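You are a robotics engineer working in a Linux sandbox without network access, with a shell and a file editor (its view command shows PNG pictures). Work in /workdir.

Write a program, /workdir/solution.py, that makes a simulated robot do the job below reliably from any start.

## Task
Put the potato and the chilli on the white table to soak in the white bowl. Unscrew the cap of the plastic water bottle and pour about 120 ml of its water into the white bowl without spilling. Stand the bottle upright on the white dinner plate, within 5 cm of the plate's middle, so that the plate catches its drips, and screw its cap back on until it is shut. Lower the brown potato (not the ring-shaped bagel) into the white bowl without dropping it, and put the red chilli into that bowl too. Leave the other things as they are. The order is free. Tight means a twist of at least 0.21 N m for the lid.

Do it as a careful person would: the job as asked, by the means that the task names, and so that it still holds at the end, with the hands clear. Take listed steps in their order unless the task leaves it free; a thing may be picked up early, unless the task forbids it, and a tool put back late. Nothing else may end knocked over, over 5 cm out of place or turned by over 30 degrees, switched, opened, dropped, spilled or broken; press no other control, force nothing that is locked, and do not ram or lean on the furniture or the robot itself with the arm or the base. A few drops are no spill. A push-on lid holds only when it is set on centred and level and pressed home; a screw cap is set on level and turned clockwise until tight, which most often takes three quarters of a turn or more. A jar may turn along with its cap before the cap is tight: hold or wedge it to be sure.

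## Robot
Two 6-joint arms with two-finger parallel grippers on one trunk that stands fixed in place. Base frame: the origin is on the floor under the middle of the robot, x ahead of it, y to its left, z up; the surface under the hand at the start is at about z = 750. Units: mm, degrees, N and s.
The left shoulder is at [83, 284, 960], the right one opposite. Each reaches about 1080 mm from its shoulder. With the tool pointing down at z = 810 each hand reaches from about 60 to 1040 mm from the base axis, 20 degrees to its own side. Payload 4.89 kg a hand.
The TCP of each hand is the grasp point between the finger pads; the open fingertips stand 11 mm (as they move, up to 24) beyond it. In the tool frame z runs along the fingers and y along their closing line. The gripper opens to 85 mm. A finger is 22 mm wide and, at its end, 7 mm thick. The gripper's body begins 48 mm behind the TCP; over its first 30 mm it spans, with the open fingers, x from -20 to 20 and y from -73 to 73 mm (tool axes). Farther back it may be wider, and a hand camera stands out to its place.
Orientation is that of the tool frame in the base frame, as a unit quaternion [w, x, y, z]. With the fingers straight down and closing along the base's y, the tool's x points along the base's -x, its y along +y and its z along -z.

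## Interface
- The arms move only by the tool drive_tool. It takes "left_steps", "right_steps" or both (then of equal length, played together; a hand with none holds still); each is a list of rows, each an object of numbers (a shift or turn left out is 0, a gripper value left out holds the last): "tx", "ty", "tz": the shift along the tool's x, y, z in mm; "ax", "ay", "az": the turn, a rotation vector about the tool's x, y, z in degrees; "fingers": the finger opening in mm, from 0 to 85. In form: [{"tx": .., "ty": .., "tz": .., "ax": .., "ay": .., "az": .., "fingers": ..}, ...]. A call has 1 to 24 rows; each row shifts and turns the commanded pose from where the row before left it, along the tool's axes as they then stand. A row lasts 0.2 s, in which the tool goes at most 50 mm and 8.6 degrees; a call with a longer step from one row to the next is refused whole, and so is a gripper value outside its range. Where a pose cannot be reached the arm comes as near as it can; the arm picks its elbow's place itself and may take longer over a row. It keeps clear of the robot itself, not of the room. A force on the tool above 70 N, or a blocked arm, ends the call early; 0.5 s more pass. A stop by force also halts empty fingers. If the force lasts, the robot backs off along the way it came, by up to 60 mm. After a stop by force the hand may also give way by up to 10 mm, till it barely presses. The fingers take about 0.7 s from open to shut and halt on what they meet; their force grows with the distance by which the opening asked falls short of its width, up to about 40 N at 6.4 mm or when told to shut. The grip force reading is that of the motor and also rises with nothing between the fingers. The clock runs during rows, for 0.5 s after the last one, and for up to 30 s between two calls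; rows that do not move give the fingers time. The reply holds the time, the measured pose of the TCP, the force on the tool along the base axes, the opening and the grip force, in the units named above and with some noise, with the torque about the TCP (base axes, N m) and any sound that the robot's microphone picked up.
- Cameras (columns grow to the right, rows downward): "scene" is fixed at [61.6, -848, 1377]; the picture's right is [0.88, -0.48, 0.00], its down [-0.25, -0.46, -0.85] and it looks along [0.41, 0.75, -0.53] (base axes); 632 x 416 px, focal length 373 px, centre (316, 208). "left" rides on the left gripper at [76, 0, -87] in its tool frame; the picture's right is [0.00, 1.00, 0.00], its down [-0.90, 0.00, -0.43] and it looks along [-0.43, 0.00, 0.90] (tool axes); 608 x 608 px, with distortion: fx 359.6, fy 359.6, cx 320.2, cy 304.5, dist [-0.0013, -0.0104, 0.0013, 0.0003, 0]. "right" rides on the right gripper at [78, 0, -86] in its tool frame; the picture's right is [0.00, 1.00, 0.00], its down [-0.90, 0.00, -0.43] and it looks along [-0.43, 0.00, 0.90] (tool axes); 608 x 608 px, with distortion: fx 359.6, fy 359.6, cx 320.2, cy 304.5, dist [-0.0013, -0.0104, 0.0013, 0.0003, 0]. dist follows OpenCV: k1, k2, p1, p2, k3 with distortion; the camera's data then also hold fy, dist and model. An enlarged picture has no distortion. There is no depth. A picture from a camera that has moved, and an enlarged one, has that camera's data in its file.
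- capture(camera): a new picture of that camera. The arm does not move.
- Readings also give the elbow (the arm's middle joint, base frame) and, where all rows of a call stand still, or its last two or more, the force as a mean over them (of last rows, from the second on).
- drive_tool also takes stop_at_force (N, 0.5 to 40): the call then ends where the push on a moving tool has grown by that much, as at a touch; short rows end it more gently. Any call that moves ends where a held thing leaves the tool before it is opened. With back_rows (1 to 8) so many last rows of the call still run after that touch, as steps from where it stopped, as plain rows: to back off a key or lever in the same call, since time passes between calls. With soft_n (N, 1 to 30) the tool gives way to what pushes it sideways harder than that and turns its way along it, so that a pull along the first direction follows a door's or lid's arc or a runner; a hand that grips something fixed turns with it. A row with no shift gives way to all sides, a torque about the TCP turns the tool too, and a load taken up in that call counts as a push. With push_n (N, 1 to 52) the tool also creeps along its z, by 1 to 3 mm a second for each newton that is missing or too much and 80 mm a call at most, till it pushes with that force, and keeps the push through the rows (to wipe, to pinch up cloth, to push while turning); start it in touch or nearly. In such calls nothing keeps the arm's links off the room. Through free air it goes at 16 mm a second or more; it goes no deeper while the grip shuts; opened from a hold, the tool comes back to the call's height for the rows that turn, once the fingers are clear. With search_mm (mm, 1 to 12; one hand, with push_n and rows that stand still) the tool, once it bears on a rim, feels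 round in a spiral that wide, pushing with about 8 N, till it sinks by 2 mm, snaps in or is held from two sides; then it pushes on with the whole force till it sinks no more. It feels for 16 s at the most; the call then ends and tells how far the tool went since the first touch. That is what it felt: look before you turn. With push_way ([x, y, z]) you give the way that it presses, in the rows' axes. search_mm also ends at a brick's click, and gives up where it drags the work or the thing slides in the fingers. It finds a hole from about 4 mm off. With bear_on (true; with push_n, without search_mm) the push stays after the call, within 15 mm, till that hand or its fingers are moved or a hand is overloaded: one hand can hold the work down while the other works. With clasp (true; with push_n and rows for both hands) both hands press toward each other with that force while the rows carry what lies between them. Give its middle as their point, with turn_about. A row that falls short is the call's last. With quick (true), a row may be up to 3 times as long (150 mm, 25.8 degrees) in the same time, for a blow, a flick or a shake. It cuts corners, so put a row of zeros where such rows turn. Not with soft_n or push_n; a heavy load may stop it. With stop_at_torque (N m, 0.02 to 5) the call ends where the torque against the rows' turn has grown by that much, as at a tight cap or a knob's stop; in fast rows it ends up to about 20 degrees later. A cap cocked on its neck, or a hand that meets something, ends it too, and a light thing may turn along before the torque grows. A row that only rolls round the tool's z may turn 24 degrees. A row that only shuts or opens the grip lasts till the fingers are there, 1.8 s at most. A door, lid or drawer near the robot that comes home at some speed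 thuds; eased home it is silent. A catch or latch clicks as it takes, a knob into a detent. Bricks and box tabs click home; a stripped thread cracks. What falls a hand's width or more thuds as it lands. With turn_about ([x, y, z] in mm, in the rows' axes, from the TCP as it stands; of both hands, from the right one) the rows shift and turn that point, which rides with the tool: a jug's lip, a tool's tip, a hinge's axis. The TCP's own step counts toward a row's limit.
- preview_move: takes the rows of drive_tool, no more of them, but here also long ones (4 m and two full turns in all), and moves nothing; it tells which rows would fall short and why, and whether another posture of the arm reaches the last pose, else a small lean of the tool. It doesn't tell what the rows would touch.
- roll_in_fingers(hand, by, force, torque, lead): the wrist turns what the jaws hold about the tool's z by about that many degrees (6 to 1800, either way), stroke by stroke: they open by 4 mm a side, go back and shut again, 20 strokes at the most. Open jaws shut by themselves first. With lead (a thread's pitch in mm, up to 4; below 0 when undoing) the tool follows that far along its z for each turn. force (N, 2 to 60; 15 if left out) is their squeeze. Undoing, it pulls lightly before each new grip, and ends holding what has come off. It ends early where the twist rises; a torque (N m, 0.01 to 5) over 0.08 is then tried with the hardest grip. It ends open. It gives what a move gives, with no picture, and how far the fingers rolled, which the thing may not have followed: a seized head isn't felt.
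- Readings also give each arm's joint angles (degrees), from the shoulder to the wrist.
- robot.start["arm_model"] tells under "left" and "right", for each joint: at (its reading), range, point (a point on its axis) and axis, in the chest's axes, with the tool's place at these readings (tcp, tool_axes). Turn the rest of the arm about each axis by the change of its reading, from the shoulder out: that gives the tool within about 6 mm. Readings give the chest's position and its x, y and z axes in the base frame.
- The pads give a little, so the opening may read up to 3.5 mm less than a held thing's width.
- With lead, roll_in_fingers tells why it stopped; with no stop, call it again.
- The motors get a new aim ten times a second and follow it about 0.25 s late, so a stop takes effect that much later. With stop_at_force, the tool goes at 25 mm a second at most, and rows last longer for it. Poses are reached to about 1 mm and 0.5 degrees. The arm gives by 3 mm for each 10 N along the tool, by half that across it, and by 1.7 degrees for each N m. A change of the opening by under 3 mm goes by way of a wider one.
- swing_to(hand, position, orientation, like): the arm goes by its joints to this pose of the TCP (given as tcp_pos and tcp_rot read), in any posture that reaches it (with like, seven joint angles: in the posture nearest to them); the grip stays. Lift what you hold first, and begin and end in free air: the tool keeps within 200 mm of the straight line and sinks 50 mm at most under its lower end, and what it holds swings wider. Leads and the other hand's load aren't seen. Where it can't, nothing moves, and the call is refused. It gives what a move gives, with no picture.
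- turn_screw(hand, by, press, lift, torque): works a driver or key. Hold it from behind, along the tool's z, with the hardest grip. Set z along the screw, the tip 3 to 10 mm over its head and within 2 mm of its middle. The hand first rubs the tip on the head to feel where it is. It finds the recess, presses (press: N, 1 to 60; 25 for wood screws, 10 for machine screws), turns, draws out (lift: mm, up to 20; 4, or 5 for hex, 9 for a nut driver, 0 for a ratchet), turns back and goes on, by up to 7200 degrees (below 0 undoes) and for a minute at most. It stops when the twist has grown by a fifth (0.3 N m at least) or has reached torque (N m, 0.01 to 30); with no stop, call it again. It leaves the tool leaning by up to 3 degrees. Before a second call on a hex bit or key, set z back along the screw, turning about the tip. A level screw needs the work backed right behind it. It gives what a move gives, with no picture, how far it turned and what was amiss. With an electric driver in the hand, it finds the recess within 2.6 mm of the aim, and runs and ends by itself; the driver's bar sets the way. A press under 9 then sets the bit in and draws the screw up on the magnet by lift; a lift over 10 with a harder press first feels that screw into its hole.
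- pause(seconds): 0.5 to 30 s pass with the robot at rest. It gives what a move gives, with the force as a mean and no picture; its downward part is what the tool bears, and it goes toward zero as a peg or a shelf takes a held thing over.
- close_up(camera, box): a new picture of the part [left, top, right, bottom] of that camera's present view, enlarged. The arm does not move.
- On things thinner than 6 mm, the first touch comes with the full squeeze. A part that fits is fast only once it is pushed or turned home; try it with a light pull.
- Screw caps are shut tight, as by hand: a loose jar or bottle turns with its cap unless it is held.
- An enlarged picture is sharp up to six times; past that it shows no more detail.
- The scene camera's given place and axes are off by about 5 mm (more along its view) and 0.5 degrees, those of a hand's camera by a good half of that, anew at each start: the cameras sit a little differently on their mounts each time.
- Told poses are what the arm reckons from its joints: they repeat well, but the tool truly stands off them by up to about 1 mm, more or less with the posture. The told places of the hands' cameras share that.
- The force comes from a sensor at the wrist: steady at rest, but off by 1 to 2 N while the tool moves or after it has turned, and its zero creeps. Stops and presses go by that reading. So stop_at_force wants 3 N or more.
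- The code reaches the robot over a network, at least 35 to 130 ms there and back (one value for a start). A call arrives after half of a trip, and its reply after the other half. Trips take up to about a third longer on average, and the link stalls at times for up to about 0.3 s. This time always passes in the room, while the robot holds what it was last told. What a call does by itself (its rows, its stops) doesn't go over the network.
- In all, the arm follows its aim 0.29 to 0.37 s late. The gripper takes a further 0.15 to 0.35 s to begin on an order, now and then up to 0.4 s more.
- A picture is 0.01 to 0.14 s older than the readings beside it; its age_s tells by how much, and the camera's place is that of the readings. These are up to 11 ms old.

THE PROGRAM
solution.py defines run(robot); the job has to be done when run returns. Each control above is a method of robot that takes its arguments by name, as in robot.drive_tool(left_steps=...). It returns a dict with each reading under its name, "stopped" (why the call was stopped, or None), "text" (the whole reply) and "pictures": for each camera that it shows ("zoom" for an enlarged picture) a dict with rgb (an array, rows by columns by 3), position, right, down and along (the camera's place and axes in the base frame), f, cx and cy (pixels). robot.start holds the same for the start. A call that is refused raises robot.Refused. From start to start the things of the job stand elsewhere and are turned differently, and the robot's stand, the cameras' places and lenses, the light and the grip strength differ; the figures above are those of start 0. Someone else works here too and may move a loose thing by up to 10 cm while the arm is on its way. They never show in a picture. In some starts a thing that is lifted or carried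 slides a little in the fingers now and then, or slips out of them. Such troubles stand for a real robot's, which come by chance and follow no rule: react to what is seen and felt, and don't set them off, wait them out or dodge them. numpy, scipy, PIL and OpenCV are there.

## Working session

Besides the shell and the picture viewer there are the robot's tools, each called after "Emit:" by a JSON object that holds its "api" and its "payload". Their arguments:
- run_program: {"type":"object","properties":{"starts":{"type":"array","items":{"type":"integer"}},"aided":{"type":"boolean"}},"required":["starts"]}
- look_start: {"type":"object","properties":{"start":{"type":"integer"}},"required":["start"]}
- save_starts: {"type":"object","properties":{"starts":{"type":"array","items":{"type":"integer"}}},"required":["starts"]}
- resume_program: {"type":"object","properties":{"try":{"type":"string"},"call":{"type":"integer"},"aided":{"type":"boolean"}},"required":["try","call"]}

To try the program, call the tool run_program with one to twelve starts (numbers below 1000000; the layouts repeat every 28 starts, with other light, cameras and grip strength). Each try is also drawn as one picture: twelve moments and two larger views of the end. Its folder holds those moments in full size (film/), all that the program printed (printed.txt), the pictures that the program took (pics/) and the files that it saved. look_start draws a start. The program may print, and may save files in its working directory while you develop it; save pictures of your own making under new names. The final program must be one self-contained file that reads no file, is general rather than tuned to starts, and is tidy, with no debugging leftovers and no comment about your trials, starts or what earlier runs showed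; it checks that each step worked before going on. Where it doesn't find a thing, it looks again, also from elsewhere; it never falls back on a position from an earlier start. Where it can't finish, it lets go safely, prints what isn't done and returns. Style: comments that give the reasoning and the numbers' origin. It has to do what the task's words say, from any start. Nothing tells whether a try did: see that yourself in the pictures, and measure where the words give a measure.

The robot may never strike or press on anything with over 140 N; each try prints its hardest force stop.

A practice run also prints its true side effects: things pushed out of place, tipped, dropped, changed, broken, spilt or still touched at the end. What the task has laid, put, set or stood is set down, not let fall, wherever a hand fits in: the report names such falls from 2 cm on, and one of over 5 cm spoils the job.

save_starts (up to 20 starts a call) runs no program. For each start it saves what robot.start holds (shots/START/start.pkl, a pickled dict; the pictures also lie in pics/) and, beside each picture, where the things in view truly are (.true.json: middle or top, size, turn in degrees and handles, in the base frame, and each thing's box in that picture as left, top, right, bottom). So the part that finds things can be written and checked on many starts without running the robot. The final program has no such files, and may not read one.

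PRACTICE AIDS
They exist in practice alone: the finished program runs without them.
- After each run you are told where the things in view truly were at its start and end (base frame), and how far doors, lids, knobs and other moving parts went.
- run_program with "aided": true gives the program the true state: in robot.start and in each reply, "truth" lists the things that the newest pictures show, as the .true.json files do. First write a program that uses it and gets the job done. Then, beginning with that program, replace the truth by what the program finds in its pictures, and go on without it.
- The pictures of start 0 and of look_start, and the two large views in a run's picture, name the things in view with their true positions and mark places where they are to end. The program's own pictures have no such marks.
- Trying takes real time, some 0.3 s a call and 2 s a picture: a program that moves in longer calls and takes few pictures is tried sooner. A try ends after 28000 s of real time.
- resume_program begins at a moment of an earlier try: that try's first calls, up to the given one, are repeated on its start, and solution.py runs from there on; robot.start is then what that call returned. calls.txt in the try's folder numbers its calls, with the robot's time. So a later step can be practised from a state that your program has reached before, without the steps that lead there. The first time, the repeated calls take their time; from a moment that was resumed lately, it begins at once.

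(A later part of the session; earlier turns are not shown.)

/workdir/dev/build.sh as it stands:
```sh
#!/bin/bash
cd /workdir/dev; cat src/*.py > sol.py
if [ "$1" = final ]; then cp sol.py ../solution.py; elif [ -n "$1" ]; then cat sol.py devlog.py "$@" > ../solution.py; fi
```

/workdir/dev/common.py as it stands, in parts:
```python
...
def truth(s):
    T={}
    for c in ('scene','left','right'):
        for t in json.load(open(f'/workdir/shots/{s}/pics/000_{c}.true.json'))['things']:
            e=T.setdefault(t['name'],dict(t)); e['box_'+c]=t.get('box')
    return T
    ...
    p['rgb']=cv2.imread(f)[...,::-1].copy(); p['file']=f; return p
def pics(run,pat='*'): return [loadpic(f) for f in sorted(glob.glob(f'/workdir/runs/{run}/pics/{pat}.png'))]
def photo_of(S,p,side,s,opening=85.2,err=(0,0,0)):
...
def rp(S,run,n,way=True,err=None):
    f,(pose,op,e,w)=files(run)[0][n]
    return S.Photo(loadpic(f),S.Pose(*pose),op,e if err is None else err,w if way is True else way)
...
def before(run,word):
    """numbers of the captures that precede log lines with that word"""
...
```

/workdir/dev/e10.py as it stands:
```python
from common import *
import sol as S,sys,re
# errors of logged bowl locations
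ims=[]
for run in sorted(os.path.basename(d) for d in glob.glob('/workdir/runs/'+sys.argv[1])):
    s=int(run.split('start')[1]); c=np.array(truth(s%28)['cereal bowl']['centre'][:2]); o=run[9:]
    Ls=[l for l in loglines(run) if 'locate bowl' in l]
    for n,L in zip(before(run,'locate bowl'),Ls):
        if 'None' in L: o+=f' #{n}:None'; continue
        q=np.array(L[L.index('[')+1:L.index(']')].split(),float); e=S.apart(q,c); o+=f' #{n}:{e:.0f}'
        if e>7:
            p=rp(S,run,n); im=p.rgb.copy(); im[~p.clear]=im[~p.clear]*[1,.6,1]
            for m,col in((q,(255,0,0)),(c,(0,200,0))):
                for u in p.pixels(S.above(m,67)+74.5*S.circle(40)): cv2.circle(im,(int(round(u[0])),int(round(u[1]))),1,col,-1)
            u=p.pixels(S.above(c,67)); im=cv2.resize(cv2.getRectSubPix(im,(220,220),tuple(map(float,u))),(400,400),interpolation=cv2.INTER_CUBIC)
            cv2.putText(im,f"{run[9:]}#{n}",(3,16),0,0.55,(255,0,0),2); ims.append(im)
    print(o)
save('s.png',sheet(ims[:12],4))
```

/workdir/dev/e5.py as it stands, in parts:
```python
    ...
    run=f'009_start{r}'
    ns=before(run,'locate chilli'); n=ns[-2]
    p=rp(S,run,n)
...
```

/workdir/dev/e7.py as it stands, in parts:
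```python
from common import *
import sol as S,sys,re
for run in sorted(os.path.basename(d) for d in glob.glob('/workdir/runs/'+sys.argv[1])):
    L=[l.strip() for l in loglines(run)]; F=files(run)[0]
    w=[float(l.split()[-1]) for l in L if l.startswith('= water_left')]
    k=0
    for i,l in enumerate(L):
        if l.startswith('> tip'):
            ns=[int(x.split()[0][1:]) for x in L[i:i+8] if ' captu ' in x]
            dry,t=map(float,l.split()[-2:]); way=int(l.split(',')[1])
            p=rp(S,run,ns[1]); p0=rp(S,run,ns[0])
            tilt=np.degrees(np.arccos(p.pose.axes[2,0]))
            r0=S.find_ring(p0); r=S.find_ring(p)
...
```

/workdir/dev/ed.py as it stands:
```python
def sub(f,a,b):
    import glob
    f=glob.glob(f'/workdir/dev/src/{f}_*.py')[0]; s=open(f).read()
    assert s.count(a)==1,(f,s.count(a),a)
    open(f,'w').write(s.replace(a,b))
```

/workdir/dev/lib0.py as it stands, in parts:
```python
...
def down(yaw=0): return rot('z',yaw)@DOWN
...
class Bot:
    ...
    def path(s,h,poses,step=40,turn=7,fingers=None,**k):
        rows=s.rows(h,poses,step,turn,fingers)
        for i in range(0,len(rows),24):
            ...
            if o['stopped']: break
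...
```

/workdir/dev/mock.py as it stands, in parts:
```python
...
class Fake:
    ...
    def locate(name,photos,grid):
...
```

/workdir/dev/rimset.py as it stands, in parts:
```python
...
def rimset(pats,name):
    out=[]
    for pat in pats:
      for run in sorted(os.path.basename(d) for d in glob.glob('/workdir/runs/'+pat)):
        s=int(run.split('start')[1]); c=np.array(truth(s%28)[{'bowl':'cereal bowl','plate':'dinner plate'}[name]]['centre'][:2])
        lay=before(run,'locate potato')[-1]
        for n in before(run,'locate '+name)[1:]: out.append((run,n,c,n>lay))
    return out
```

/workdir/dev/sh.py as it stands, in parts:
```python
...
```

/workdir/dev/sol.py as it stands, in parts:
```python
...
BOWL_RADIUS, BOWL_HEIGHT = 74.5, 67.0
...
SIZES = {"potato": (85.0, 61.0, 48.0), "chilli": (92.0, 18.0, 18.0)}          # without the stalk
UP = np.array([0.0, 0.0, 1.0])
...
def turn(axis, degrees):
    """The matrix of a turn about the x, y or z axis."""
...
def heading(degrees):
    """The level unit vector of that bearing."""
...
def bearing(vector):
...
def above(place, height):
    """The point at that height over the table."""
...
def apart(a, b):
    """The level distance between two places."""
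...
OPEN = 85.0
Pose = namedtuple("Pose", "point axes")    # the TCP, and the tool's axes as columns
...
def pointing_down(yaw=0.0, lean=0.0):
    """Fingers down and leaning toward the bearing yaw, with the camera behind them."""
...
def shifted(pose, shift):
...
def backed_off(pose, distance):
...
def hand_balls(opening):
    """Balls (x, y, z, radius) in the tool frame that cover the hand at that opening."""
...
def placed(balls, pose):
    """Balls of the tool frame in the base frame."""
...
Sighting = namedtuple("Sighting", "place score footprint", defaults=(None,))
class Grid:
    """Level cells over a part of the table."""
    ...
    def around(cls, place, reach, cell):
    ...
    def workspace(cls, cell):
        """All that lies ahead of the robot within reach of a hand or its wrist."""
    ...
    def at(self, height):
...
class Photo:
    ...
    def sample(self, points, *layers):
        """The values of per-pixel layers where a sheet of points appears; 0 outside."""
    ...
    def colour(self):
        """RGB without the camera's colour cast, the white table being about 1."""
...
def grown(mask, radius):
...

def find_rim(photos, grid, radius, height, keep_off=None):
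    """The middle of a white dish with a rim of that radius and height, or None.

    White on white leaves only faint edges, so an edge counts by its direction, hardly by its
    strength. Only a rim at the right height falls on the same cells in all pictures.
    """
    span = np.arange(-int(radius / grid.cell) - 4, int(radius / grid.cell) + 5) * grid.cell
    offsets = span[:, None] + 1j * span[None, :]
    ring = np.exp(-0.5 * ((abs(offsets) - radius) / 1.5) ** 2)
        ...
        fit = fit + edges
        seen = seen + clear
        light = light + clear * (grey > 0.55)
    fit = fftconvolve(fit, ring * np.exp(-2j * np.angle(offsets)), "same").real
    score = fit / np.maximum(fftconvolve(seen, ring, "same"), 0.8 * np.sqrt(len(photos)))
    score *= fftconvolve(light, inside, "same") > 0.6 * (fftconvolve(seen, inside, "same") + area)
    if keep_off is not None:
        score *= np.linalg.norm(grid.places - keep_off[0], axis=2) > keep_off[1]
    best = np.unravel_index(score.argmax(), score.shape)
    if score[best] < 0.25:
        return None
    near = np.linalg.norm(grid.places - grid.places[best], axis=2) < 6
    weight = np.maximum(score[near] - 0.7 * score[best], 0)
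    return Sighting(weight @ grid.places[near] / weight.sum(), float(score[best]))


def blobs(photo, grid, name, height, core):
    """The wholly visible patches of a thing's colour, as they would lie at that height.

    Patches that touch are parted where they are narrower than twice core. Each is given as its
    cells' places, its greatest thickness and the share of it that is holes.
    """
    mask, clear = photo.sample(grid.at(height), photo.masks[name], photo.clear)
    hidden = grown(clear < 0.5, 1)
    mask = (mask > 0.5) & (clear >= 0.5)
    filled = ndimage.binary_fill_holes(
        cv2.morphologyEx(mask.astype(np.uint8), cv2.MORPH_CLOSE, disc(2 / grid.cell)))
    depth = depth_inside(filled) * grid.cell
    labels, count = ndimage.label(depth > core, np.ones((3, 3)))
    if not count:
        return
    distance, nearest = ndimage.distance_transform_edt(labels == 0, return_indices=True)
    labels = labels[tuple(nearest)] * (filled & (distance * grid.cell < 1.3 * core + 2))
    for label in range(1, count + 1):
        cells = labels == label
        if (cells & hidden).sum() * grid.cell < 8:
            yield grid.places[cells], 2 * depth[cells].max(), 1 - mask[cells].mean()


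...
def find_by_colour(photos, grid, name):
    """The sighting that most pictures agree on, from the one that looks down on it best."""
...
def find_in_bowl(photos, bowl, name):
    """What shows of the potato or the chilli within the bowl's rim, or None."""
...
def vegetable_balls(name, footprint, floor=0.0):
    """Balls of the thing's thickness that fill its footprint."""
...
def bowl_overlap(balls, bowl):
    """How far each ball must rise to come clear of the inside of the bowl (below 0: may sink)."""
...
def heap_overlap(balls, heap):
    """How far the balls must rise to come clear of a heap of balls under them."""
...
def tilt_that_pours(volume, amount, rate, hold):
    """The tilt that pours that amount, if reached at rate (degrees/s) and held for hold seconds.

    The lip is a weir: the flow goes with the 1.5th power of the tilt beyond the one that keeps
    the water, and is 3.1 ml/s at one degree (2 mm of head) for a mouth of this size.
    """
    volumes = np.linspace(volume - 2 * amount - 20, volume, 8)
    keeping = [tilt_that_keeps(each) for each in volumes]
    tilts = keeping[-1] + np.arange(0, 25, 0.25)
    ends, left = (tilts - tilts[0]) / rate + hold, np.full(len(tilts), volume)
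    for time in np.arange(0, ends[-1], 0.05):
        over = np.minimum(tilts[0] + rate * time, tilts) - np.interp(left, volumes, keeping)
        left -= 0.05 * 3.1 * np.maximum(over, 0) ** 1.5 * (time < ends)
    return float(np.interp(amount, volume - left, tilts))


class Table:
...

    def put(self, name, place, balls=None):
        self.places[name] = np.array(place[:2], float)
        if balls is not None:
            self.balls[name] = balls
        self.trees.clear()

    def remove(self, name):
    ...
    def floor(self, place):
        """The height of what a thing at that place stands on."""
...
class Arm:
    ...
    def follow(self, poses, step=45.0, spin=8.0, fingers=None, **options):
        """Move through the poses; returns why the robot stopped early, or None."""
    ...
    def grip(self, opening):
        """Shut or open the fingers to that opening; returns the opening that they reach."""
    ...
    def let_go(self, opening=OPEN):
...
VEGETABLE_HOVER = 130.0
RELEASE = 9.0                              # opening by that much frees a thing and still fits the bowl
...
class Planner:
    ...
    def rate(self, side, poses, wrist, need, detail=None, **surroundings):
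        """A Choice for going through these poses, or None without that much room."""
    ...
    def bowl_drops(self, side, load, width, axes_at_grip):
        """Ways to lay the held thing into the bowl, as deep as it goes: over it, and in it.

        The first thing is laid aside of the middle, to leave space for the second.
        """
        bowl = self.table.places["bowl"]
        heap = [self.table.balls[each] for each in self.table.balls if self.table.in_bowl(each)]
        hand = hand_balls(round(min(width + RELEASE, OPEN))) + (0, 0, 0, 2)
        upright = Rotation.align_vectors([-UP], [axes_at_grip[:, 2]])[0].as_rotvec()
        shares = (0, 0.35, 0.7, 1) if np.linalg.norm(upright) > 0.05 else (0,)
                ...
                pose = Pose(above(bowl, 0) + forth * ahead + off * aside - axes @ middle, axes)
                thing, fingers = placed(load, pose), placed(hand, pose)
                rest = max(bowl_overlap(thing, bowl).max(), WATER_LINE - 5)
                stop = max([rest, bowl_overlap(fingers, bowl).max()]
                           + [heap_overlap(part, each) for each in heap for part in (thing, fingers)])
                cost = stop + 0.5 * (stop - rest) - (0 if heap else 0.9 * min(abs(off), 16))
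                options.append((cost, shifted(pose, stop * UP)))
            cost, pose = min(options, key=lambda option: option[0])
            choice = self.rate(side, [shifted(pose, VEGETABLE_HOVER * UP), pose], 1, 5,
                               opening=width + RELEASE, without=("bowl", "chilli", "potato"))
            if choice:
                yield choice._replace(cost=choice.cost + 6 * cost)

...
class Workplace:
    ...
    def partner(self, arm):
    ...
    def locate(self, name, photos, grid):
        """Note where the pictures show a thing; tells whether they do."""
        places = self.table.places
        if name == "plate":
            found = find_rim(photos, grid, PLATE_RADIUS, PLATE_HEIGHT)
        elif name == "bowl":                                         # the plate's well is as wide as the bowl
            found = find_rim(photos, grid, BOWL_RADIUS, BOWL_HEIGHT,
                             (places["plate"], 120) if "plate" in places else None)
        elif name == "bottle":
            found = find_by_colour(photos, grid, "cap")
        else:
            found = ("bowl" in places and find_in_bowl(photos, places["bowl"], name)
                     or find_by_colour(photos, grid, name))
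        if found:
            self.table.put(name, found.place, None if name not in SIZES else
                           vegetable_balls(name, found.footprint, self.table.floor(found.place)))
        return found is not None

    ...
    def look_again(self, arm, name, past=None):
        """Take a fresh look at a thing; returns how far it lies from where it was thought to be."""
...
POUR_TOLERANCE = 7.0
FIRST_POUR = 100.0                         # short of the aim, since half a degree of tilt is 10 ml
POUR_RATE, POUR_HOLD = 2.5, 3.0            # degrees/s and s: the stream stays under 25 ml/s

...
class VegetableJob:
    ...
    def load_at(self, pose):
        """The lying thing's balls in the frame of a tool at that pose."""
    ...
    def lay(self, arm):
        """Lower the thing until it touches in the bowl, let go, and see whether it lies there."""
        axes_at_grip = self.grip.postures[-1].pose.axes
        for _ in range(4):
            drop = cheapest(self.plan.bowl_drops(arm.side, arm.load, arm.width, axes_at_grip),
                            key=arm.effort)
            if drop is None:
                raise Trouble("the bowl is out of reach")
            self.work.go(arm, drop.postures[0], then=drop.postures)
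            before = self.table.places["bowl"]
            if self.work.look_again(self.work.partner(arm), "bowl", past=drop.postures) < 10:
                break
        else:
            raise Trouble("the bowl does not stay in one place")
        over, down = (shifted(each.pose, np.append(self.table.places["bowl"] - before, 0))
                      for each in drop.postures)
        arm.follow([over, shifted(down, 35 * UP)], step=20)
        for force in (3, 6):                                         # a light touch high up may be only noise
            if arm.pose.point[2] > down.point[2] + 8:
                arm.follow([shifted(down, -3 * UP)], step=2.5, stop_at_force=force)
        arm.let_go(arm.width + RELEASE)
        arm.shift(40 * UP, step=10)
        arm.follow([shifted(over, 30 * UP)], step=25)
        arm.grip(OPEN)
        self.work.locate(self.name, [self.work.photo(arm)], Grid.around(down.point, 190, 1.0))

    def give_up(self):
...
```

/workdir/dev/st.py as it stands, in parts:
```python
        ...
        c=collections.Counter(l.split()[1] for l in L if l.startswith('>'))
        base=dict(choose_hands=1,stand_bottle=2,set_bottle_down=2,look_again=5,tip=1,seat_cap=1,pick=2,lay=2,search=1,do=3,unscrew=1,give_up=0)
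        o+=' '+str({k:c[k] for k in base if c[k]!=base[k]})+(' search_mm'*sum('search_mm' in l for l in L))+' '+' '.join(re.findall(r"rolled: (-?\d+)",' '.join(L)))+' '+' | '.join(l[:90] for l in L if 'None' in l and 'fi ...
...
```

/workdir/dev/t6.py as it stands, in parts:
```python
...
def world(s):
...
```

```bash
cd /workdir/dev && python - <<'E'
from ed import sub
s=open('src/3_vision.py').read()
a=s.index('def find_rim('); b=s.index('def blobs(')
s=s[:a]+'''def find_rim(photos, grid, radius, height, deep=False):
    """The middle of a white dish with a rim of that radius and height, or None.

    White on white leaves only faint edges, so an edge counts by its direction, hardly by its
    strength. A rim is brighter than the shadow round it and than the inside of a deep dish.
    Only a rim at the right height falls on the same cells in all pictures.
    """
    brightening, lines, seen = 0.0, 0.0, 0.0
    for photo in photos:
        grey, clear = photo.sample(grid.at(height), photo.colour.mean(2), photo.clear)
        clear = ~grown(clear < 0.99, 3)
        slope = (ndimage.gaussian_filter(grey, 0.8, order=(1, 0))
                 + 1j * ndimage.gaussian_filter(grey, 0.8, order=(0, 1)))
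        edges = (clear & (grey > 0.4)) * slope / np.hypot(abs(slope), 0.012)   # 0.012: above the grain
        # As complex numbers, the squares of edges keep their line and lose their sign.
        brightening, lines, seen = brightening + edges, lines + edges ** 2, seen + clear

    span = np.arange(-int(radius / grid.cell) - 5, int(radius / grid.cell) + 6) * grid.cell
    inward = span[:, None] + 1j * span[None, :]

    def round_circle(values, size, power):
        ring = np.exp(-0.5 * ((abs(inward) - size) / 1.5) ** 2)
        return fftconvolve(values, ring * np.exp(-1j * power * np.angle(inward)), "same").real / ring.sum()

    score = (round_circle(lines, radius, 2) + 2 * round_circle(brightening, radius + 0.5, 1)) / 3
    if deep:
        score = 0.75 * score - 0.5 * round_circle(brightening, radius - 4, 1)
    score /= np.maximum(round_circle(seen, radius, 0), 0.75 * np.sqrt(len(photos)))
    best = np.unravel_index(score.argmax(), score.shape)
    if score[best] < 0.3:
        return None
    near = np.linalg.norm(grid.places - grid.places[best], axis=2) < 6
    weight = np.maximum(score[near] - 0.7 * score[best], 0)
    return Sighting(weight @ grid.places[near] / weight.sum(), float(score[best]))


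'''+s[b:]
open('src/3_vision.py','w').write(s)
sub(7,'''        elif name == "bowl":                                         # the plate's well is as wide as the bowl
            found = find_rim(photos, grid, BOWL_RADIUS, BOWL_HEIGHT,
                             (places["plate"], 120) if "plate" in places else None)
''','''        elif name == "bowl":
            found = find_rim(photos, grid, BOWL_RADIUS, BOWL_HEIGHT, deep=True)
''')
E
./build.sh; cat > e14.py <<'E'
from common import *
import sol as S,sys,inspect
src=inspect.getsource(S.find_rim).replace("    best = np.unravel","    global SC; SC=score\n    best = np.unravel"); exec(src,S.__dict__)
def ev(P,grid,name,c):
    r=S.find_rim(P,grid,*((74.5,67,True) if name=='bowl' else (134,23))); d=np.linalg.norm(grid.places-c,axis=2)
    return (S.apart(r.place,c) if r else 99, S.SC[d<8].max()*100, S.SC[d>15].max()*100)
R={}
for run in sorted(os.path.basename(d) for p in sys.argv[1:] for d in glob.glob('/workdir/runs/'+p)):
    s=int(run.split('start')[1]); T=truth(s%28); C={'bowl':np.array(T['cereal bowl']['centre'][:2]),'plate':np.array(T['dinner plate']['centre'][:2])}
    P=[rp(S,run,n) for n in (2,4,6,8)]
    for name,c in C.items(): R.setdefault('survey '+name,[]).append((*ev(P,S.Grid.workspace(2.),name,c),s))
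    for k,n in (('after potato',before(run,'locate potato')[-1]),('after chilli',before(run,'locate chilli')[-1])):
        R.setdefault(k,[]).append((*ev([rp(S,run,n)],S.Grid.around(C['bowl'],225,1.5),'bowl',C['bowl']),s))
for k,v in R.items():
    v=np.array(v); print(k,'err %.1f'%v[:,0].mean(),np.sort(v[:,0])[-5:],'true',np.sort(v[:,1])[:5],v[v[:,1].argmin(),3],'false',np.sort(v[:,2])[-5:],'ratio',np.sort(v[:,1]/v[:,2])[:3])
E
python e14.py '008*' '009*' '010*'
```

```text
survey bowl err 9.7 [ 7.4  7.9  9.1 99.  99. ] true [26.8 27.2 32.1 32.1 32.5] 5.0 false [21.9 21.9 22.2 22.3 22.5] ratio [1.4 1.5 1.5]
survey plate err 4.1 [6.9 6.9 7.4 8.5 9.4] true [40.1 50.1 51.7 54.2 56.4] 106.0 false [28.6 28.8 30.7 30.9 31.7] ratio [1.6 1.7 2. ]
after potato err 2.3 [3.5 3.6 3.9 5.  5.6] true [43.1 52.2 52.9 53.5 54.3] 2.0 false [19.7 19.8 20.1 20.3 24.4] ratio [2.5 2.9 3.2]
after chilli err 2.7 [4.2 5.  5.3 5.9 7.3] true [35.3 53.2 58.9 59.2 60.4] 2.0 false [20.  20.1 21.2 21.4 26.6] ratio [2.5 3.2 3.2]
```

```bash
cd /workdir/dev && python - <<'E'
from ed import sub
s=open('src/3_vision.py').read()
a=s.index('def find_rim('); b=s.index('def blobs(')
s=s[:a]+'''def rim_scores(photo, grid, radius, height, deep):
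    """For each cell, how well the picture shows a white dish's rim round it: 1 at best.

    White on white leaves only faint edges, so an edge counts by its direction, hardly by its
    strength. A rim is brighter than the shadow round it and than the inside of a deep dish.
    """
    grey, clear = photo.sample(grid.at(height), photo.colour.mean(2), photo.clear)
    clear = ~grown(clear < 0.99, 3)
    slope = (ndimage.gaussian_filter(grey, 0.8, order=(1, 0))
             + 1j * ndimage.gaussian_filter(grey, 0.8, order=(0, 1)))
    edges = (clear & (grey > 0.4)) * slope / np.hypot(abs(slope), 0.012)    # 0.012: above the grain
    span = np.arange(-int(radius / grid.cell) - 5, int(radius / grid.cell) + 6) * grid.cell
    inward = span[:, None] + 1j * span[None, :]

    def round_circle(values, size, power):
        ring = np.exp(-0.5 * ((abs(inward) - size) / 1.5) ** 2)
        kernel = ring / ring.sum() * np.exp(-1j * power * np.angle(inward))
        return fftconvolve(values, kernel, "same").real

    # As complex numbers, the squares of edges keep their line and lose their sign.
    score = (round_circle(edges ** 2, radius, 2) + 2 * round_circle(edges, radius + 0.5, 1)) / 3
    if deep:
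        score = 0.75 * score - 0.5 * round_circle(edges, radius - 4, 1)
    return score / np.maximum(round_circle(clear, radius, 0), 0.75)


def find_rim(photos, grid, radius, height, deep=False):
    """The middle of a white dish with a rim of that radius and height, or None."""
    score = np.max([rim_scores(photo, grid, radius, height, deep) for photo in photos], axis=0)
    best = np.unravel_index(score.argmax(), score.shape)
    if score[best] < 0.33:                                           # shadows and other things stay below
        return None
    near = np.linalg.norm(grid.places - grid.places[best], axis=2) < 6
    weight = np.maximum(score[near] - 0.7 * score[best], 0)
    return Sighting(weight @ grid.places[near] / weight.sum(), float(score[best]))


'''+s[b:]
open('src/3_vision.py','w').write(s)
E
./build.sh; time python e14.py '007*' '008*' '009*' '010*' 2>&1 | tail -5
```

```text
  v=np.array(v); print(k,'err %.1f'%v[:,0].mean(),np.sort(v[:,0])[-5:],'true',np.sort(v[:,1])[:5],v[v[:,1].argmin(),3],'false',np.sort(v[:,2])[-5:],'ratio',np.sort(v[:,1]/v[:,2])[:3])
survey bowl err 4.3 [6.9 7.2 8.  8.4 9.6] true [50.6 59.4 61.  61.  61.5] 114.0 false [30.1 31.7 31.7 36.1 37.2] ratio [1.7 2.  2. ]
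survey plate err 4.3 [7.2 7.6 7.7 8.2 9.8] true [41.1 68.9 71.9 77.5 79. ] 106.0 false [53.1 56.8 63.7 71.3 73.5] ratio [1.2 1.2 1.3]
after potato err 10.5 [ 5.6  6.  99.  99.  99. ] true [ 0.   0.   0.5 43.1 52.2] 3.0 false [19.7 19.8 20.1 20.3 24.4] ratio [0.  0.  0.1]
after chilli err 10.8 [ 6.   7.3 99.  99.  99. ] true [ 0.   0.   0.  35.3 53.2] 0.0 false [20.  20.1 21.2 21.4 26.6] ratio [0.  2.5 3.2]
real	1m27.489s
user	1m18.724s
sys	0m9.950s
```

```bash
cd /workdir/dev && sed -i 's/S.SC\[d>15\]/S.SC[d>30]/' e14.py && python e14.py '009*' '010*' 2>&1 | head -2
```

```text
survey bowl err 4.1 [6.2 6.3 6.9 7.2 8. ] true [50.6 59.4 61.  61.  62.3] 114.0 false [30.  30.  30.  30.1 31.7] ratio [1.7 2.  2. ]
survey plate err 4.1 [5.9 6.9 7.2 7.6 8.2] true [41.1 68.9 71.9 77.5 79. ] 106.0 false [33.8 33.9 34.9 35.8 35.9] ratio [1.3 2.2 2.2]
```

```bash
cd /workdir/dev && for r in ../runs/009* ../runs/010*; do echo -n "$(basename $r | cut -c10-) $(grep 'find_in_bowl chilli' $r/log.txt | tail -1 | awk '{print $NF}') $(grep -E ' g2[4-8]\.[0-9]/0' $r/log.txt | head -1 | sed 's/.*p\[//; s/\].*//' | awk '{print $3}') | "; done; python - <<'E'
from ed import sub
sub(3,"score[best] < 0.33:","score[best] < 0.35:")
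sub(4,'''    def put(self, name, place, balls=None):
''','''    def put(self, name, place, balls=None):
        if name == "bowl" and name in self.places:                   # what lies in it goes with it
            shift = place[:2] - self.places[name]
            for inside in filter(self.in_bowl, self.balls):
                self.put(inside, self.places[inside] + shift, self.balls[inside] + (*shift, 0, 0))
''')
sub(4,'''    The lip is a weir: the flow goes with the 1.5th power of the tilt beyond the one that keeps
    the water, and is 3.1 ml/s at one degree (2 mm of head) for a mouth of this size.
''','''    Beyond the tilt that keeps the water, its skin holds back the first 0.86 degrees (under 2 mm
    of head); then each degree more sends 7.8 ml/s through a mouth of this size.
''')
sub(4,"0.05 * 3.1 * np.maximum(over, 0) ** 1.5 *","0.05 * 7.8 * np.maximum(over - 0.86, 0) *")
sub(8,'''FIRST_POUR = 100.0                         # short of the aim, since half a degree of tilt is 10 ml
''','''# Half a degree of tilt makes 10 ml, so the first pour stops short and shows how far the tilt is off.
# It leaves enough for the second one to run as a steady stream.
FIRST_POUR = 92.0
''')
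sub(6,'''as deep as it goes: over it, and in it.''','''as deep as it goes: far over it, over it, in it.''')
sub(6,'''            choice = self.rate(side, [shifted(pose, VEGETABLE_HOVER * UP), pose], 1, 5,
''','''            over = shifted(pose, BOWL_HEIGHT * UP)
            choice = self.rate(side, [backed_off(over, 85), over, pose], 1, 5,
''')
sub(9,'''            if self.work.look_again(self.work.partner(arm), "bowl", past=drop.postures) < 10:
                break
''','''            # The hand's own camera is nearer and shares its errors, but the load may hide too much.
            if not self.work.locate("bowl", [self.work.photo(arm)], Grid.around(before, 220, 1.5)):
                self.work.look_again(self.work.partner(arm), "bowl", past=drop.postures)
            if apart(before, self.table.places["bowl"]) < 10:
                break
''')
sub(9,'''        over, down = (shifted(each.pose, np.append(self.table.places["bowl"] - before, 0))
                      for each in drop.postures)
''','''        hover, over, down = (shifted(each.pose, (*self.table.places["bowl"] - before, 0))
                             for each in drop.postures)
''')
sub(9,'''        arm.shift(40 * UP, step=10)
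        arm.follow([shifted(over, 30 * UP)], step=25)
        arm.grip(OPEN)
        self.work.locate(self.name, [self.work.photo(arm)], Grid.around(down.point, 190, 1.0))
''','''        arm.follow([over], step=10)
        arm.follow([hover], step=25, fingers=OPEN)
        photo = self.work.photo(arm)
        for name in ("bowl", self.name):
            self.work.locate(name, [photo], Grid.around(down.point, 190, 1.5))
''')
E
./build.sh; (python mock.py "range(0,28,2)" > m0.txt & python mock.py "range(1,28,2)" > m1.txt; wait); sort -n m0.txt m1.txt | cut -c1-200 | grep -c -v FAIL;  grep FAIL m?.txt; ./build.sh /dev/null
```

```text
100 0.84 828.7 | 101 1.04 831.2 | 102 1.05 822.4 | 103 1.04 820. | 104 1.05 826.8 | 105 1.06 831.8 | 106 1.07 826.4 | 107 1.26 828.6 | 108 0.97 827.7 | 109 1.08 818.3 | 110 1.00 817.5 | 111 1.06 825.7 | 113 1.04 826.8 | 114 1.25 831.3 | 116 1.04 820.7 | 117 1.02 824.1 | 118 1.02 825.8 | 119 1.07 820.6 | 121 0.67 824.7 | 123 1.03 820.1 | 124 1.02 816.2 | 125 1.02 824.6 | 127 1.08 818.5 | 135 1.08 824. | 28
```

```bash
cd /workdir/dev && cat > e15.py <<'E'
from common import *
import sol as S,sys,itertools
from sol import *
from t6 import world
for r in (113,114,117,118,121,135):
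    run=f'010_start{r}'; t=world(r%28); P=Planner(t)
    p=rp(S,run,before(run,'locate potato')[-1]); b=find_rim([p],Grid.around(t.places['bowl'],200,1.5),74.5,67,True).place; t.put('bowl',b)
    f=find_in_bowl([p],b,'potato'); t.put('potato',f.place,vegetable_balls('potato',f.footprint,t.floor(f.place))); heap=t.balls['potato']
    p=rp(S,run,before(run,'locate chilli')[-2]); c=find_by_colour([p],Grid.around(t.places['chilli'],190,1.),'chilli'); cb=vegetable_balls('chilli',c.footprint)
    o=f'{r} off {apart(f.place,b):.0f}'
    for k in (4,):
      at=Pose(cb[k,:3]+17*UP,pointing_down(bearing(cb[k+1]-cb[k-1]))); load=np.column_stack([(cb[:,:3]-at.point)@at.axes,cb[:,3]]); middle=load[:,:3].mean(0)
      sgn=np.sign(load[-1,0])
      for rel,mg,lean,bank in ((9,2,0,0),(6,1,0,0),(9,2,15,0),(9,2,-15,0),(9,2,30,0),(9,2,-30,0),(9,2,0,15),(9,2,0,-15),(6,1,20,0),(6,1,-20,0)):
        hand=hand_balls(18+rel)+(0,0,0,mg); best=[]
        for yaw in range(0,360,20):
            axes=turn('z',yaw)@at.axes@turn('y',lean*sgn)@turn('x',bank); ahead, aside = heading(bearing(axes[:, 0])), heading(bearing(axes[:, 1]))
            for forth, off in itertools.product((-16,-8, 0, 8,16), range(-42, 43, 6)):
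                pose = Pose(above(b, 0) + forth * ahead + off * aside - axes @ middle, axes); th,fi=placed(load,pose),placed(hand,pose)
                v=[bowl_overlap(th,b).max(),bowl_overlap(fi,b).max(),heap_overlap(th,heap),heap_overlap(fi,heap)]
                best.append((max(v),int(np.argmax(v)),off))
        q=min(best); o+=f' | {rel},{lean},{bank}: {q[0]:.0f} {q[1]} {q[2]}'
    print(o)
E
python e15.py
```

```text
113 off 9 | 9,0,0: 59 1 -30 | 6,0,0: 50 3 -30 | 9,15,0: 56 3 -24 | 9,-15,0: 58 0 -30 | 9,30,0: 59 3 -18 | 9,-30,0: 59 3 42 | 9,0,15: 53 3 -30 | 9,0,-15: 58 3 -24 | 6,20,0: 53 3 -24 | 6,-20,0: 55 3 -30
114 off 9 | 9,0,0: 59 3 -24 | 6,0,0: 53 3 -30 | 9,15,0: 57 3 -30 | 9,-15,0: 57 3 -30 | 9,30,0: 60 3 -18 | 9,-30,0: 58 3 42 | 9,0,15: 54 3 -30 | 9,0,-15: 59 2 -24 | 6,20,0: 55 3 -30 | 6,-20,0: 55 2 -30
117 off 9 | 9,0,0: 59 3 24 | 6,0,0: 51 3 30 | 9,15,0: 56 1 30 | 9,-15,0: 61 0 30 | 9,30,0: 59 3 18 | 9,-30,0: 57 0 -42 | 9,0,15: 58 3 24 | 9,0,-15: 55 3 30 | 6,20,0: 52 3 30 | 6,-20,0: 53 3 30
118 off 10 | 9,0,0: 57 3 24 | 6,0,0: 49 1 30 | 9,15,0: 56 1 30 | 9,-15,0: 59 0 30 | 9,30,0: 58 3 18 | 9,-30,0: 57 0 -42 | 9,0,15: 57 3 24 | 9,0,-15: 54 3 30 | 6,20,0: 54 3 30 | 6,-20,0: 52 3 30
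121 off 11 | 9,0,0: 57 3 -24 | 6,0,0: 48 1 -30 | 9,15,0: 55 1 -30 | 9,-15,0: 56 0 -30 | 9,30,0: 57 3 -18 | 9,-30,0: 57 0 42 | 9,0,15: 52 3 -30 | 9,0,-15: 56 3 -24 | 6,20,0: 50 3 -30 | 6,-20,0: 51 1 -30
135 off 13 | 9,0,0: 58 1 30 | 6,0,0: 48 1 30 | 9,15,0: 55 1 30 | 9,-15,0: 58 0 30 | 9,30,0: 58 3 18 | 9,-30,0: 57 0 -42 | 9,0,15: 57 3 24 | 9,0,-15: 53 3 30 | 6,20,0: 48 3 30 | 6,-20,0: 53 3 30
```

```bash
cd /workdir/dev && python - <<'E'
from ed import sub
sub(6,'''RELEASE = 9.0                              # opening by that much frees a thing and still fits the bowl
''','')
sub(6,'def bowl_drops(self, side, load, width,','def bowl_drops(self, side, load, opening,')
sub(6,'hand_balls(round(min(width + RELEASE, OPEN))) + (0, 0, 0, 2)','hand_balls(round(min(opening, OPEN))) + (0, 0, 0, 1)')
sub(6,'range(-42, 43, 6)','range(-36, 37, 3)')
sub(6,'opening=width + RELEASE,','opening=opening,')
sub(9,'''class VegetableJob:
''','''RELEASE = {"potato": 9.0, "chilli": 6.0}   # opening by that much frees it and still fits the bowl


class VegetableJob:
''')
sub(9,'''        options = []
''','''        options, opening = [], SIZES[self.name][1] + RELEASE[self.name]
''')
sub(9,'''self.load_at(at),
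                                                         SIZES[self.name][1], at.axes))''','''self.load_at(at), opening, at.axes))''')
sub(9,'''        axes_at_grip = self.grip.postures[-1].pose.axes
''','''        axes_at_grip, opening = self.grip.postures[-1].pose.axes, arm.width + RELEASE[self.name]
''')
sub(9,'arm.load, arm.width, axes_at_grip','arm.load, opening, axes_at_grip')
sub(9,'arm.let_go(arm.width + RELEASE)','arm.let_go(opening)')
E
./build.sh; python mock.py "[4,22]"; ./build.sh /dev/null
```

```text
 4 left t=151 cpu 11 | z 798 t=173 cpu 14 | z 844 t=198 cpu 36 swings 2 gap 48 
22 right t=165 cpu 8 | z 798 t=189 cpu 13 | z 842 t=210 cpu 29 swings 2 gap 35 
```

Emit:
{"api": "run_program", "payload": {"starts": [142,1000,2345,7777,15008,31415,54321,99999,123456,424242,700001,987654], "aided": false}}

```text
start 142: the program ran to its end; ended at 301 s after 126 calls; force stops 0; side effects: none; picture: runs/011_start142/film.png
truly, at the start (base frame, mm): still water bottle middle [798.0, 138.0, 856.0], turned 46.0 degrees; cereal bowl middle [599.0, 111.0, 784.0], turned -58.0 degrees; dinner plate middle [638.0, -271.0, 762.0], turned -74.0 degrees; potato middle [949.0, 385.0, 774.0], turned -172.0 degrees; chilli middle [735.0, 263.0, 759.0], turned 165.0 degrees; lid middle [798.0, 138.0, 960.0], turned 46.0 degrees
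truly, at the end (base frame, mm): still water bottle middle [636.0, -271.0, 863.0], turned 35.0 degrees; cereal bowl middle [602.0, 113.0, 784.0], turned -57.0 degrees; dinner plate middle [638.0, -271.0, 762.0], turned -74.0 degrees; potato middle [610.0, 122.0, 782.0], turned 124.0 degrees; chilli middle [580.0, 95.0, 787.0], turned -54.0 degrees; wide usb plug middle [746.0, 438.0, 753.0], turned -140.0 degrees; lid middle [636.0, -271.0, 966.0], turned 94.0 degrees
calls 126 wall 1053 = water_left 361.9 = water_left 263.2 = water_left 244.1

start 1000: the program ran to its end; ended at 310 s after 128 calls; force stops 0; side effects: none; picture: runs/011_start1000/film.png
truly, at the start (base frame, mm): still water bottle middle [579.0, 137.0, 856.0], turned 59.0 degrees; cereal bowl middle [411.0, -8.0, 784.0], turned 42.0 degrees; dinner plate middle [495.0, -364.0, 762.0], turned -142.0 degrees; potato middle [559.0, 323.0, 774.0], turned 124.0 degrees; chilli middle [965.0, 4.0, 759.0], turned 7.0 degrees; lid middle [579.0, 137.0, 960.0], turned 59.0 degrees; wide usb plug middle [646.0, 288.0, 753.0], turned -140.0 degrees; cross screwdriver middle [710.0, 460.0, 765.0], turned 8.0 degrees; raisin bagel middle [810.0, 43.0, 769.0]
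truly, at the end (base frame, mm): still water bottle middle [496.0, -362.0, 863.0], turned 9.0 degrees; cereal bowl middle [410.0, -7.0, 784.0], turned 43.0 degrees; dinner plate middle [495.0, -364.0, 762.0], turned -141.0 degrees; potato middle [406.0, -2.0, 782.0], turned 43.0 degrees; chilli middle [431.0, -29.0, 789.0], turned 39.0 degrees; lid middle [496.0, -362.0, 966.0], turned 69.0 degrees; carrot middle [690.0, -700.0, 766.0], turned 75.0 degrees
calls 128 wall 1026 = water_left 365.7 = water_left 281.6 = water_left 237.2

start 2345: the program ran to its end; ended at 330 s after 136 calls; force stops 0; side effects: none; picture: runs/011_start2345/film.png
truly, at the start (base frame, mm): still water bottle middle [485.0, 236.0, 856.0], turned 139.0 degrees; cereal bowl middle [595.0, 29.0, 784.0], turned 92.0 degrees; dinner plate middle [619.0, -313.0, 762.0], turned 20.0 degrees; potato middle [696.0, 300.0, 774.0], turned 4.0 degrees; chilli middle [788.0, 188.0, 759.0], turned 153.0 degrees; lid middle [485.0, 236.0, 960.0], turned 139.0 degrees; wide usb plug middle [746.0, 388.0, 753.0], turned -140.0 degrees
truly, at the end (base frame, mm): still water bottle middle [619.0, -313.0, 863.0], turned 69.0 degrees; cereal bowl middle [595.0, 27.0, 784.0], turned 92.0 degrees; dinner plate middle [619.0, -313.0, 762.0], turned 20.0 degrees; potato middle [600.0, 35.0, 782.0], turned 3.0 degrees; chilli middle [596.0, -4.0, 789.0], turned -2.0 degrees; lid middle [619.0, -313.0, 966.0], turned 128.0 degrees
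calls 136 wall 1041 = water_left 362.6 = water_left 267.1 = water_left 248.7

start 7777: the program ran to its end; ended at 323 s after 139 calls; force stops 0; side effects: none; picture: runs/011_start7777/film.png
truly, at the start (base frame, mm): still water bottle middle [485.0, 236.0, 856.0], turned 139.0 degrees; cereal bowl middle [595.0, 29.0, 784.0], turned 92.0 degrees; dinner plate middle [619.0, -313.0, 762.0], turned 20.0 degrees; potato middle [696.0, 300.0, 774.0], turned 4.0 degrees; chilli middle [788.0, 188.0, 759.0], turned 153.0 degrees; lid middle [485.0, 236.0, 960.0], turned 139.0 degrees
truly, at the end (base frame, mm): still water bottle middle [621.0, -315.0, 863.0], turned 81.0 degrees; cereal bowl middle [596.0, 29.0, 784.0], turned 92.0 degrees; dinner plate middle [619.0, -313.0, 762.0], turned 20.0 degrees; potato middle [600.0, 44.0, 783.0], turned -35.0 degrees; chilli middle [586.0, 4.0, 786.0], turned -25.0 degrees; lid middle [621.0, -315.0, 966.0], turned 140.0 degrees; wide usb plug middle [746.0, 388.0, 753.0], turned -140.0 degrees; cross screwdriver middle [810.0, 560.0, 765.0], turned 8.0 degrees
calls 139 wall 1054 = water_left 359.6 = water_left 262.5 = water_left 238.0

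start 15008: the program ran to its end; ended at 321 s after 135 calls; force stops 0; side effects: none; picture: runs/011_start15008/film.png
truly, at the start (base frame, mm): still water bottle middle [357.0, 205.0, 856.0], turned -78.0 degrees; cereal bowl middle [453.0, 35.0, 784.0], turned -34.0 degrees; dinner plate middle [436.0, -365.0, 762.0], turned 175.0 degrees; potato middle [686.0, 133.0, 774.0], turned 163.0 degrees; chilli middle [1008.0, 22.0, 759.0], turned 137.0 degrees; lid middle [357.0, 205.0, 960.0], turned -78.0 degrees
truly, at the end (base frame, mm): still water bottle middle [437.0, -363.0, 863.0], turned -98.0 degrees; cereal bowl middle [453.0, 36.0, 784.0], turned -34.0 degrees; dinner plate middle [436.0, -365.0, 762.0], turned 175.0 degrees; potato middle [452.0, 38.0, 782.0], turned 143.0 degrees; chilli middle [467.0, 1.0, 795.0], turned 10.0 degrees; lid middle [437.0, -363.0, 966.0], turned -38.0 degrees
truly, parts that move: laptop lid turns from 0 (shut) to 125 (open) degrees: 108.1 at the start, 108.1 to 108.1 on the way, 108.1 at the end
calls 135 wall 1089 = water_left 367.2 = water_left 275.5 = water_left 251.0

start 31415: the program ran to its end; ended at 296 s after 126 calls; force stops 0; side effects: none; picture: runs/011_start31415/film.png
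truly, at the start (base frame, mm): still water bottle middle [580.0, 132.0, 856.0], turned -135.0 degrees; cereal bowl middle [347.0, -12.0, 784.0], turned -167.0 degrees; dinner plate middle [444.0, -297.0, 762.0], turned -88.0 degrees; potato middle [717.0, 300.0, 774.0], turned 90.0 degrees; chilli middle [887.0, 107.0, 759.0], turned 58.0 degrees; lid middle [580.0, 132.0, 960.0], turned -135.0 degrees
truly, at the end (base frame, mm): still water bottle middle [440.0, -295.0, 863.0], turned 175.0 degrees; cereal bowl middle [349.0, -10.0, 784.0], turned -167.0 degrees; dinner plate middle [444.0, -297.0, 762.0], turned -88.0 degrees; potato middle [354.0, -1.0, 782.0], turned 148.0 degrees; chilli middle [331.0, -36.0, 792.0], turned 127.0 degrees; lid middle [440.0, -295.0, 966.0], turned -125.0 degrees
truly, parts that move: laptop power button slides from 0 (shut) to 2 (open) mm: -0 at the start, -0 to -0 on the way, -0 at the end
calls 126 wall 1069 = water_left 364.2 = water_left 274.7 = water_left 241.8

start 54321: the program ran to its end; ended at 287 s after 123 calls; force stops 0; side effects: none; picture: runs/011_start54321/film.png
truly, at the start (base frame, mm): still water bottle middle [238.0, 243.0, 856.0], turned -106.0 degrees; cereal bowl middle [281.0, -67.0, 784.0], turned -141.0 degrees; dinner plate middle [339.0, -336.0, 762.0], turned 176.0 degrees; potato middle [699.0, 202.0, 774.0], turned -143.0 degrees; chilli middle [862.0, 26.0, 759.0], turned 174.0 degrees; lid middle [238.0, 243.0, 960.0], turned -107.0 degrees; banana middle [695.0, -108.0, 766.0]; raisin bagel middle [660.0, 93.0, 769.0]; takeout bowl middle [769.0, -242.0, 785.0], turned 0.0 degrees
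truly, at the end (base frame, mm): still water bottle middle [332.0, -322.0, 863.0], turned -75.0 degrees; cereal bowl middle [281.0, -67.0, 784.0], turned -141.0 degrees; dinner plate middle [339.0, -336.0, 762.0], turned 176.0 degrees; potato middle [281.0, -68.0, 782.0], turned 136.0 degrees; chilli middle [297.0, -36.0, 792.0], turned 141.0 degrees; lid middle [332.0, -322.0, 966.0], turned -17.0 degrees; wide usb plug middle [496.0, 338.0, 753.0], turned -140.0 degrees; cross screwdriver middle [560.0, 510.0, 765.0], turned 8.0 degrees; long usb cable middle [788.0, 420.0, 752.0]
calls 123 wall 1071 = water_left 368.0 = water_left 280.1 = water_left 249.5

start 99999: the program ran to its end; ended at 297 s after 126 calls; force stops 0; side effects: none; picture: runs/011_start99999/film.png
truly, at the start (base frame, mm): still water bottle middle [507.0, 191.0, 856.0], turned 137.0 degrees; cereal bowl middle [737.0, 148.0, 784.0], turned -80.0 degrees; dinner plate middle [755.0, -198.0, 762.0], turned 84.0 degrees; potato middle [637.0, 463.0, 774.0], turned 128.0 degrees; chilli middle [1048.0, 244.0, 759.0], turned -51.0 degrees; lid middle [507.0, 191.0, 960.0], turned 137.0 degrees
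truly, at the end (base frame, mm): still water bottle middle [754.0, -196.0, 863.0], turned 98.0 degrees; cereal bowl middle [736.0, 148.0, 784.0], turned -81.0 degrees; dinner plate middle [755.0, -198.0, 762.0], turned 84.0 degrees; potato middle [728.0, 149.0, 782.0], turned 87.0 degrees; chilli middle [768.0, 151.0, 792.0], turned -100.0 degrees
truly, parts that move: clamp release lever turns from 0 (shut) to 20 (open) degrees: -0 at the start, -0 to -0 on the way, -0 at the end
calls 126 wall 1019 = water_left 361.9 = water_left 269.4 = water_left 235.7

start 123456: the program ran to its end; ended at 307 s after 126 calls; force stops 0; side effects: none; picture: runs/011_start123456/film.png
truly, at the start (base frame, mm): still water bottle middle [550.0, 79.0, 856.0], turned -89.0 degrees; cereal bowl middle [711.0, -59.0, 784.0], turned -113.0 degrees; dinner plate middle [603.0, -368.0, 762.0], turned 19.0 degrees; potato middle [605.0, 237.0, 774.0], turned -13.0 degrees; chilli middle [947.0, 12.0, 759.0], turned -2.0 degrees; lid middle [550.0, 79.0, 960.0], turned -89.0 degrees
truly, at the end (base frame, mm): still water bottle middle [599.0, -370.0, 863.0], turned -139.0 degrees; cereal bowl middle [710.0, -57.0, 784.0], turned -112.0 degrees; dinner plate middle [603.0, -368.0, 762.0], turned 20.0 degrees; potato middle [708.0, -48.0, 782.0], turned 6.0 degrees; chilli middle [699.0, -81.0, 786.0], turned -23.0 degrees; lid middle [599.0, -370.0, 966.0], turned -80.0 degrees
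calls 126 wall 1096 = water_left 363.4 = water_left 265.5 = water_left 250.2

start 424242: the program ran to its end; ended at 301 s after 126 calls; force stops 0; side effects: none; picture: runs/011_start424242/film.png
truly, at the start (base frame, mm): still water bottle middle [586.0, 6.0, 856.0], turned -92.0 degrees; cereal bowl middle [737.0, 4.0, 784.0], turned 59.0 degrees; dinner plate middle [644.0, -292.0, 762.0], turned 75.0 degrees; potato middle [881.0, 264.0, 774.0], turned 107.0 degrees; chilli middle [1024.0, 190.0, 759.0], turned -145.0 degrees; lid middle [586.0, 6.0, 960.0], turned -92.0 degrees
truly, at the end (base frame, mm): still water bottle middle [641.0, -292.0, 863.0], turned -132.0 degrees; cereal bowl middle [737.0, 5.0, 784.0], turned 60.0 degrees; dinner plate middle [644.0, -292.0, 762.0], turned 75.0 degrees; potato middle [745.0, 16.0, 783.0], turned 111.0 degrees; chilli middle [714.0, -5.0, 785.0], turned -66.0 degrees; lid middle [641.0, -292.0, 966.0], turned -72.0 degrees
calls 126 wall 1086 = water_left 364.2 = water_left 273.2 = water_left 244.9

start 700001: the program ran to its end; ended at 287 s after 122 calls; force stops 0; side effects: none; picture: runs/011_start700001/film.png
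truly, at the start (base frame, mm): still water bottle middle [238.0, 243.0, 856.0], turned -106.0 degrees; cereal bowl middle [281.0, -67.0, 784.0], turned -141.0 degrees; dinner plate middle [339.0, -336.0, 762.0], turned 176.0 degrees; potato middle [699.0, 202.0, 774.0], turned -143.0 degrees; chilli middle [862.0, 26.0, 759.0], turned 174.0 degrees; banana middle [695.0, -108.0, 766.0]; cross screwdriver middle [560.0, 510.0, 765.0], turned 8.0 degrees; wide usb plug middle [496.0, 338.0, 753.0], turned -140.0 degrees; long usb cable middle [788.0, 420.0, 752.0]; raisin bagel middle [660.0, 93.0, 769.0]; takeout bowl middle [769.0, -242.0, 785.0], turned 0.0 degrees; lid middle [238.0, 243.0, 960.0], turned -107.0 degrees; laptop power button middle [620.0, 629.0, 759.0], slid to -0.0 (shut 0.0, open 2.0)
truly, at the end (base frame, mm): still water bottle middle [331.0, -322.0, 863.0], turned -75.0 degrees; cereal bowl middle [282.0, -66.0, 784.0], turned -141.0 degrees; dinner plate middle [339.0, -336.0, 762.0], turned 176.0 degrees; potato middle [289.0, -74.0, 782.0], turned -146.0 degrees; chilli middle [272.0, -41.0, 787.0], turned -161.0 degrees; lid middle [331.0, -322.0, 966.0], turned -17.0 degrees; laptop lid middle [688.0, 795.0, 871.0], turned to 108.1 degrees (shut 0.0, open 125.0)
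truly, parts that move: laptop power button slides from 0 (shut) to 2 (open) mm: -0 at the start, -0 to -0 on the way, -0 at the end; laptop lid turns from 0 (shut) to 125 (open) degrees: 108.1 at the start, 108.1 to 108.1 on the way, 108.1 at the end
calls 122 wall 1017 = water_left 368.7 = water_left 284.6 = water_left 244.9

start 987654: the program ran to its end; ended at 311 s after 128 calls; force stops 0; side effects: none; picture: runs/011_start987654/film.png
truly, at the start (base frame, mm): still water bottle middle [501.0, 154.0, 856.0], turned -129.0 degrees; cereal bowl middle [754.0, 16.0, 784.0], turned 168.0 degrees; dinner plate middle [754.0, -248.0, 762.0], turned -171.0 degrees; potato middle [1002.0, 249.0, 774.0], turned -106.0 degrees; chilli middle [680.0, 155.0, 759.0], turned 160.0 degrees; lid middle [501.0, 154.0, 960.0], turned -129.0 degrees
truly, at the end (base frame, mm): still water bottle middle [753.0, -245.0, 863.0], turned -179.0 degrees; cereal bowl middle [751.0, 17.0, 784.0], turned 171.0 degrees; dinner plate middle [754.0, -248.0, 762.0], turned -171.0 degrees; potato middle [760.0, 9.0, 782.0], turned -144.0 degrees; chilli middle [731.0, 37.0, 787.0], turned -140.0 degrees; lid middle [753.0, -245.0, 966.0], turned -119.0 degrees
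calls 128 wall 1041 = water_left 364.9 = water_left 274.7 = water_left 245.7
```

```bash
cd /workdir/dev; python sh.py 300 6 "011*:last@120,60,520,400" && python e7.py '011*' | awk '{print $1,$2,$11,$13}' | tr '\n' '|'; echo; sed -i 's/look_again=5,tip=1/look_again=5,tip=2/' st.py; python st.py '011*' steps; cp ../view/s.png ../view/s2.png; python e10.py '011*' 2>&1 | head -12; grep -h "find_cap_gap" ../runs/01[01]*/log.txt | awk '{printf "%s ", $3}'
```

```text
12
1000 1 84 -0.43|1000 1 44 0.04|123456 -1 98 0.29|123456 -1 15 -0.08|142 -1 99 0.30|142 -1 19 0.24|15008 1 92 -0.00|15008 1 24 -0.19|2345 1 96 0.21|2345 1 18 -0.17|31415 1 90 -0.18|31415 1 33 0.01|424242 1 91 -0.10|424242 1 28 -0.08|54321 1 88 -0.24|54321 1 31 -0.25|700001 1 84 -0.37|700001 1 40 -0.25|7777 1 97 0.22|7777 1 24 0.38|987654 1 90 -0.07|987654 1 29 -0.11|99999 1 92 -0.02|99999 1 34 0.39|
1000 {} -330 38 
123456 {} -330 38 
142 {} -330 38 
15008 {'stand_bottle': 3, 'set_bottle_down': 3} search_mm -330 38 = locate bowl None
2345 {'stand_bottle': 3, 'set_bottle_down': 3, 'look_again': 4} -330 37 
31415 {} -330 39 
424242 {} -330 38 
54321 {} -330 38 
700001 {} -330 39 
7777 {'stand_bottle': 3, 'set_bottle_down': 3} search_mm -330 38 = locate bowl None
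987654 {} -330 38 
99999 {} -330 39 
1000 #8:5 #44:4 #48:4 #56:4 #60:3 #104:1 #110:2 #120:4 #126:4
123456 #8:1 #43:3 #47:4 #55:3 #59:3 #102:2 #108:4 #118:2 #124:2
142 #8:2 #43:2 #47:2 #55:2 #59:2 #102:2 #108:4 #118:2 #124:4
15008 #8:3 #39:3 #43:4 #51:3 #55:3 #109:None #111:0 #117:3 #127:1 #133:1
2345 #8:1 #41:2 #45:2 #53:2 #57:2 #112:1 #118:0 #127:1 #133:3
31415 #8:3 #43:1 #47:0 #55:1 #59:1 #103:1 #109:2 #118:2 #124:4
424242 #8:1 #43:1 #47:1 #55:1 #59:1 #103:0 #109:2 #118:3 #124:1
54321 #8:3 #43:1 #47:1 #55:1 #59:1 #100:1 #106:1 #115:1 #121:1
700001 #8:5 #42:1 #46:1 #54:1 #58:1 #99:3 #105:5 #114:5 #120:5
7777 #8:5 #41:1 #45:1 #53:1 #57:1 #112:None #114:6 #120:5 #131:4 #137:3
987654 #8:3 #43:2 #47:2 #55:2 #59:2 #103:2 #109:2 #119:2 #126:2
99999 #8:3 #43:1 #47:1 #55:2 #59:2 #103:2 #109:2 #118:2 #124:2
1.5 6.9 1.4 1.7 7.0 1.7 1.7 7.0 1.7 1.5 6.9 1.5 1.7 7.0 1.6 1.8 7.0 1.7 1.6 7.1 1.6 1.8 7.1 1.8 3.0 7.0 2.7 1.7 7.0 1.7 1.6 7.0 1.6 1.7 7.1 1.8 1.9 7.1 1.9 1.7 7.0 1.7 1.7 7.0 1.7 1.6 7.0 1.5 1.7 6.9 1.7 1.8 7.1 1.8 1.8 7.0 1.7 1.4 6.9 1.5 1.4 6.9 1.5 1.7 6.9 1.7 1.8 7.1 1.9 1.8 7.2 1.8 
```

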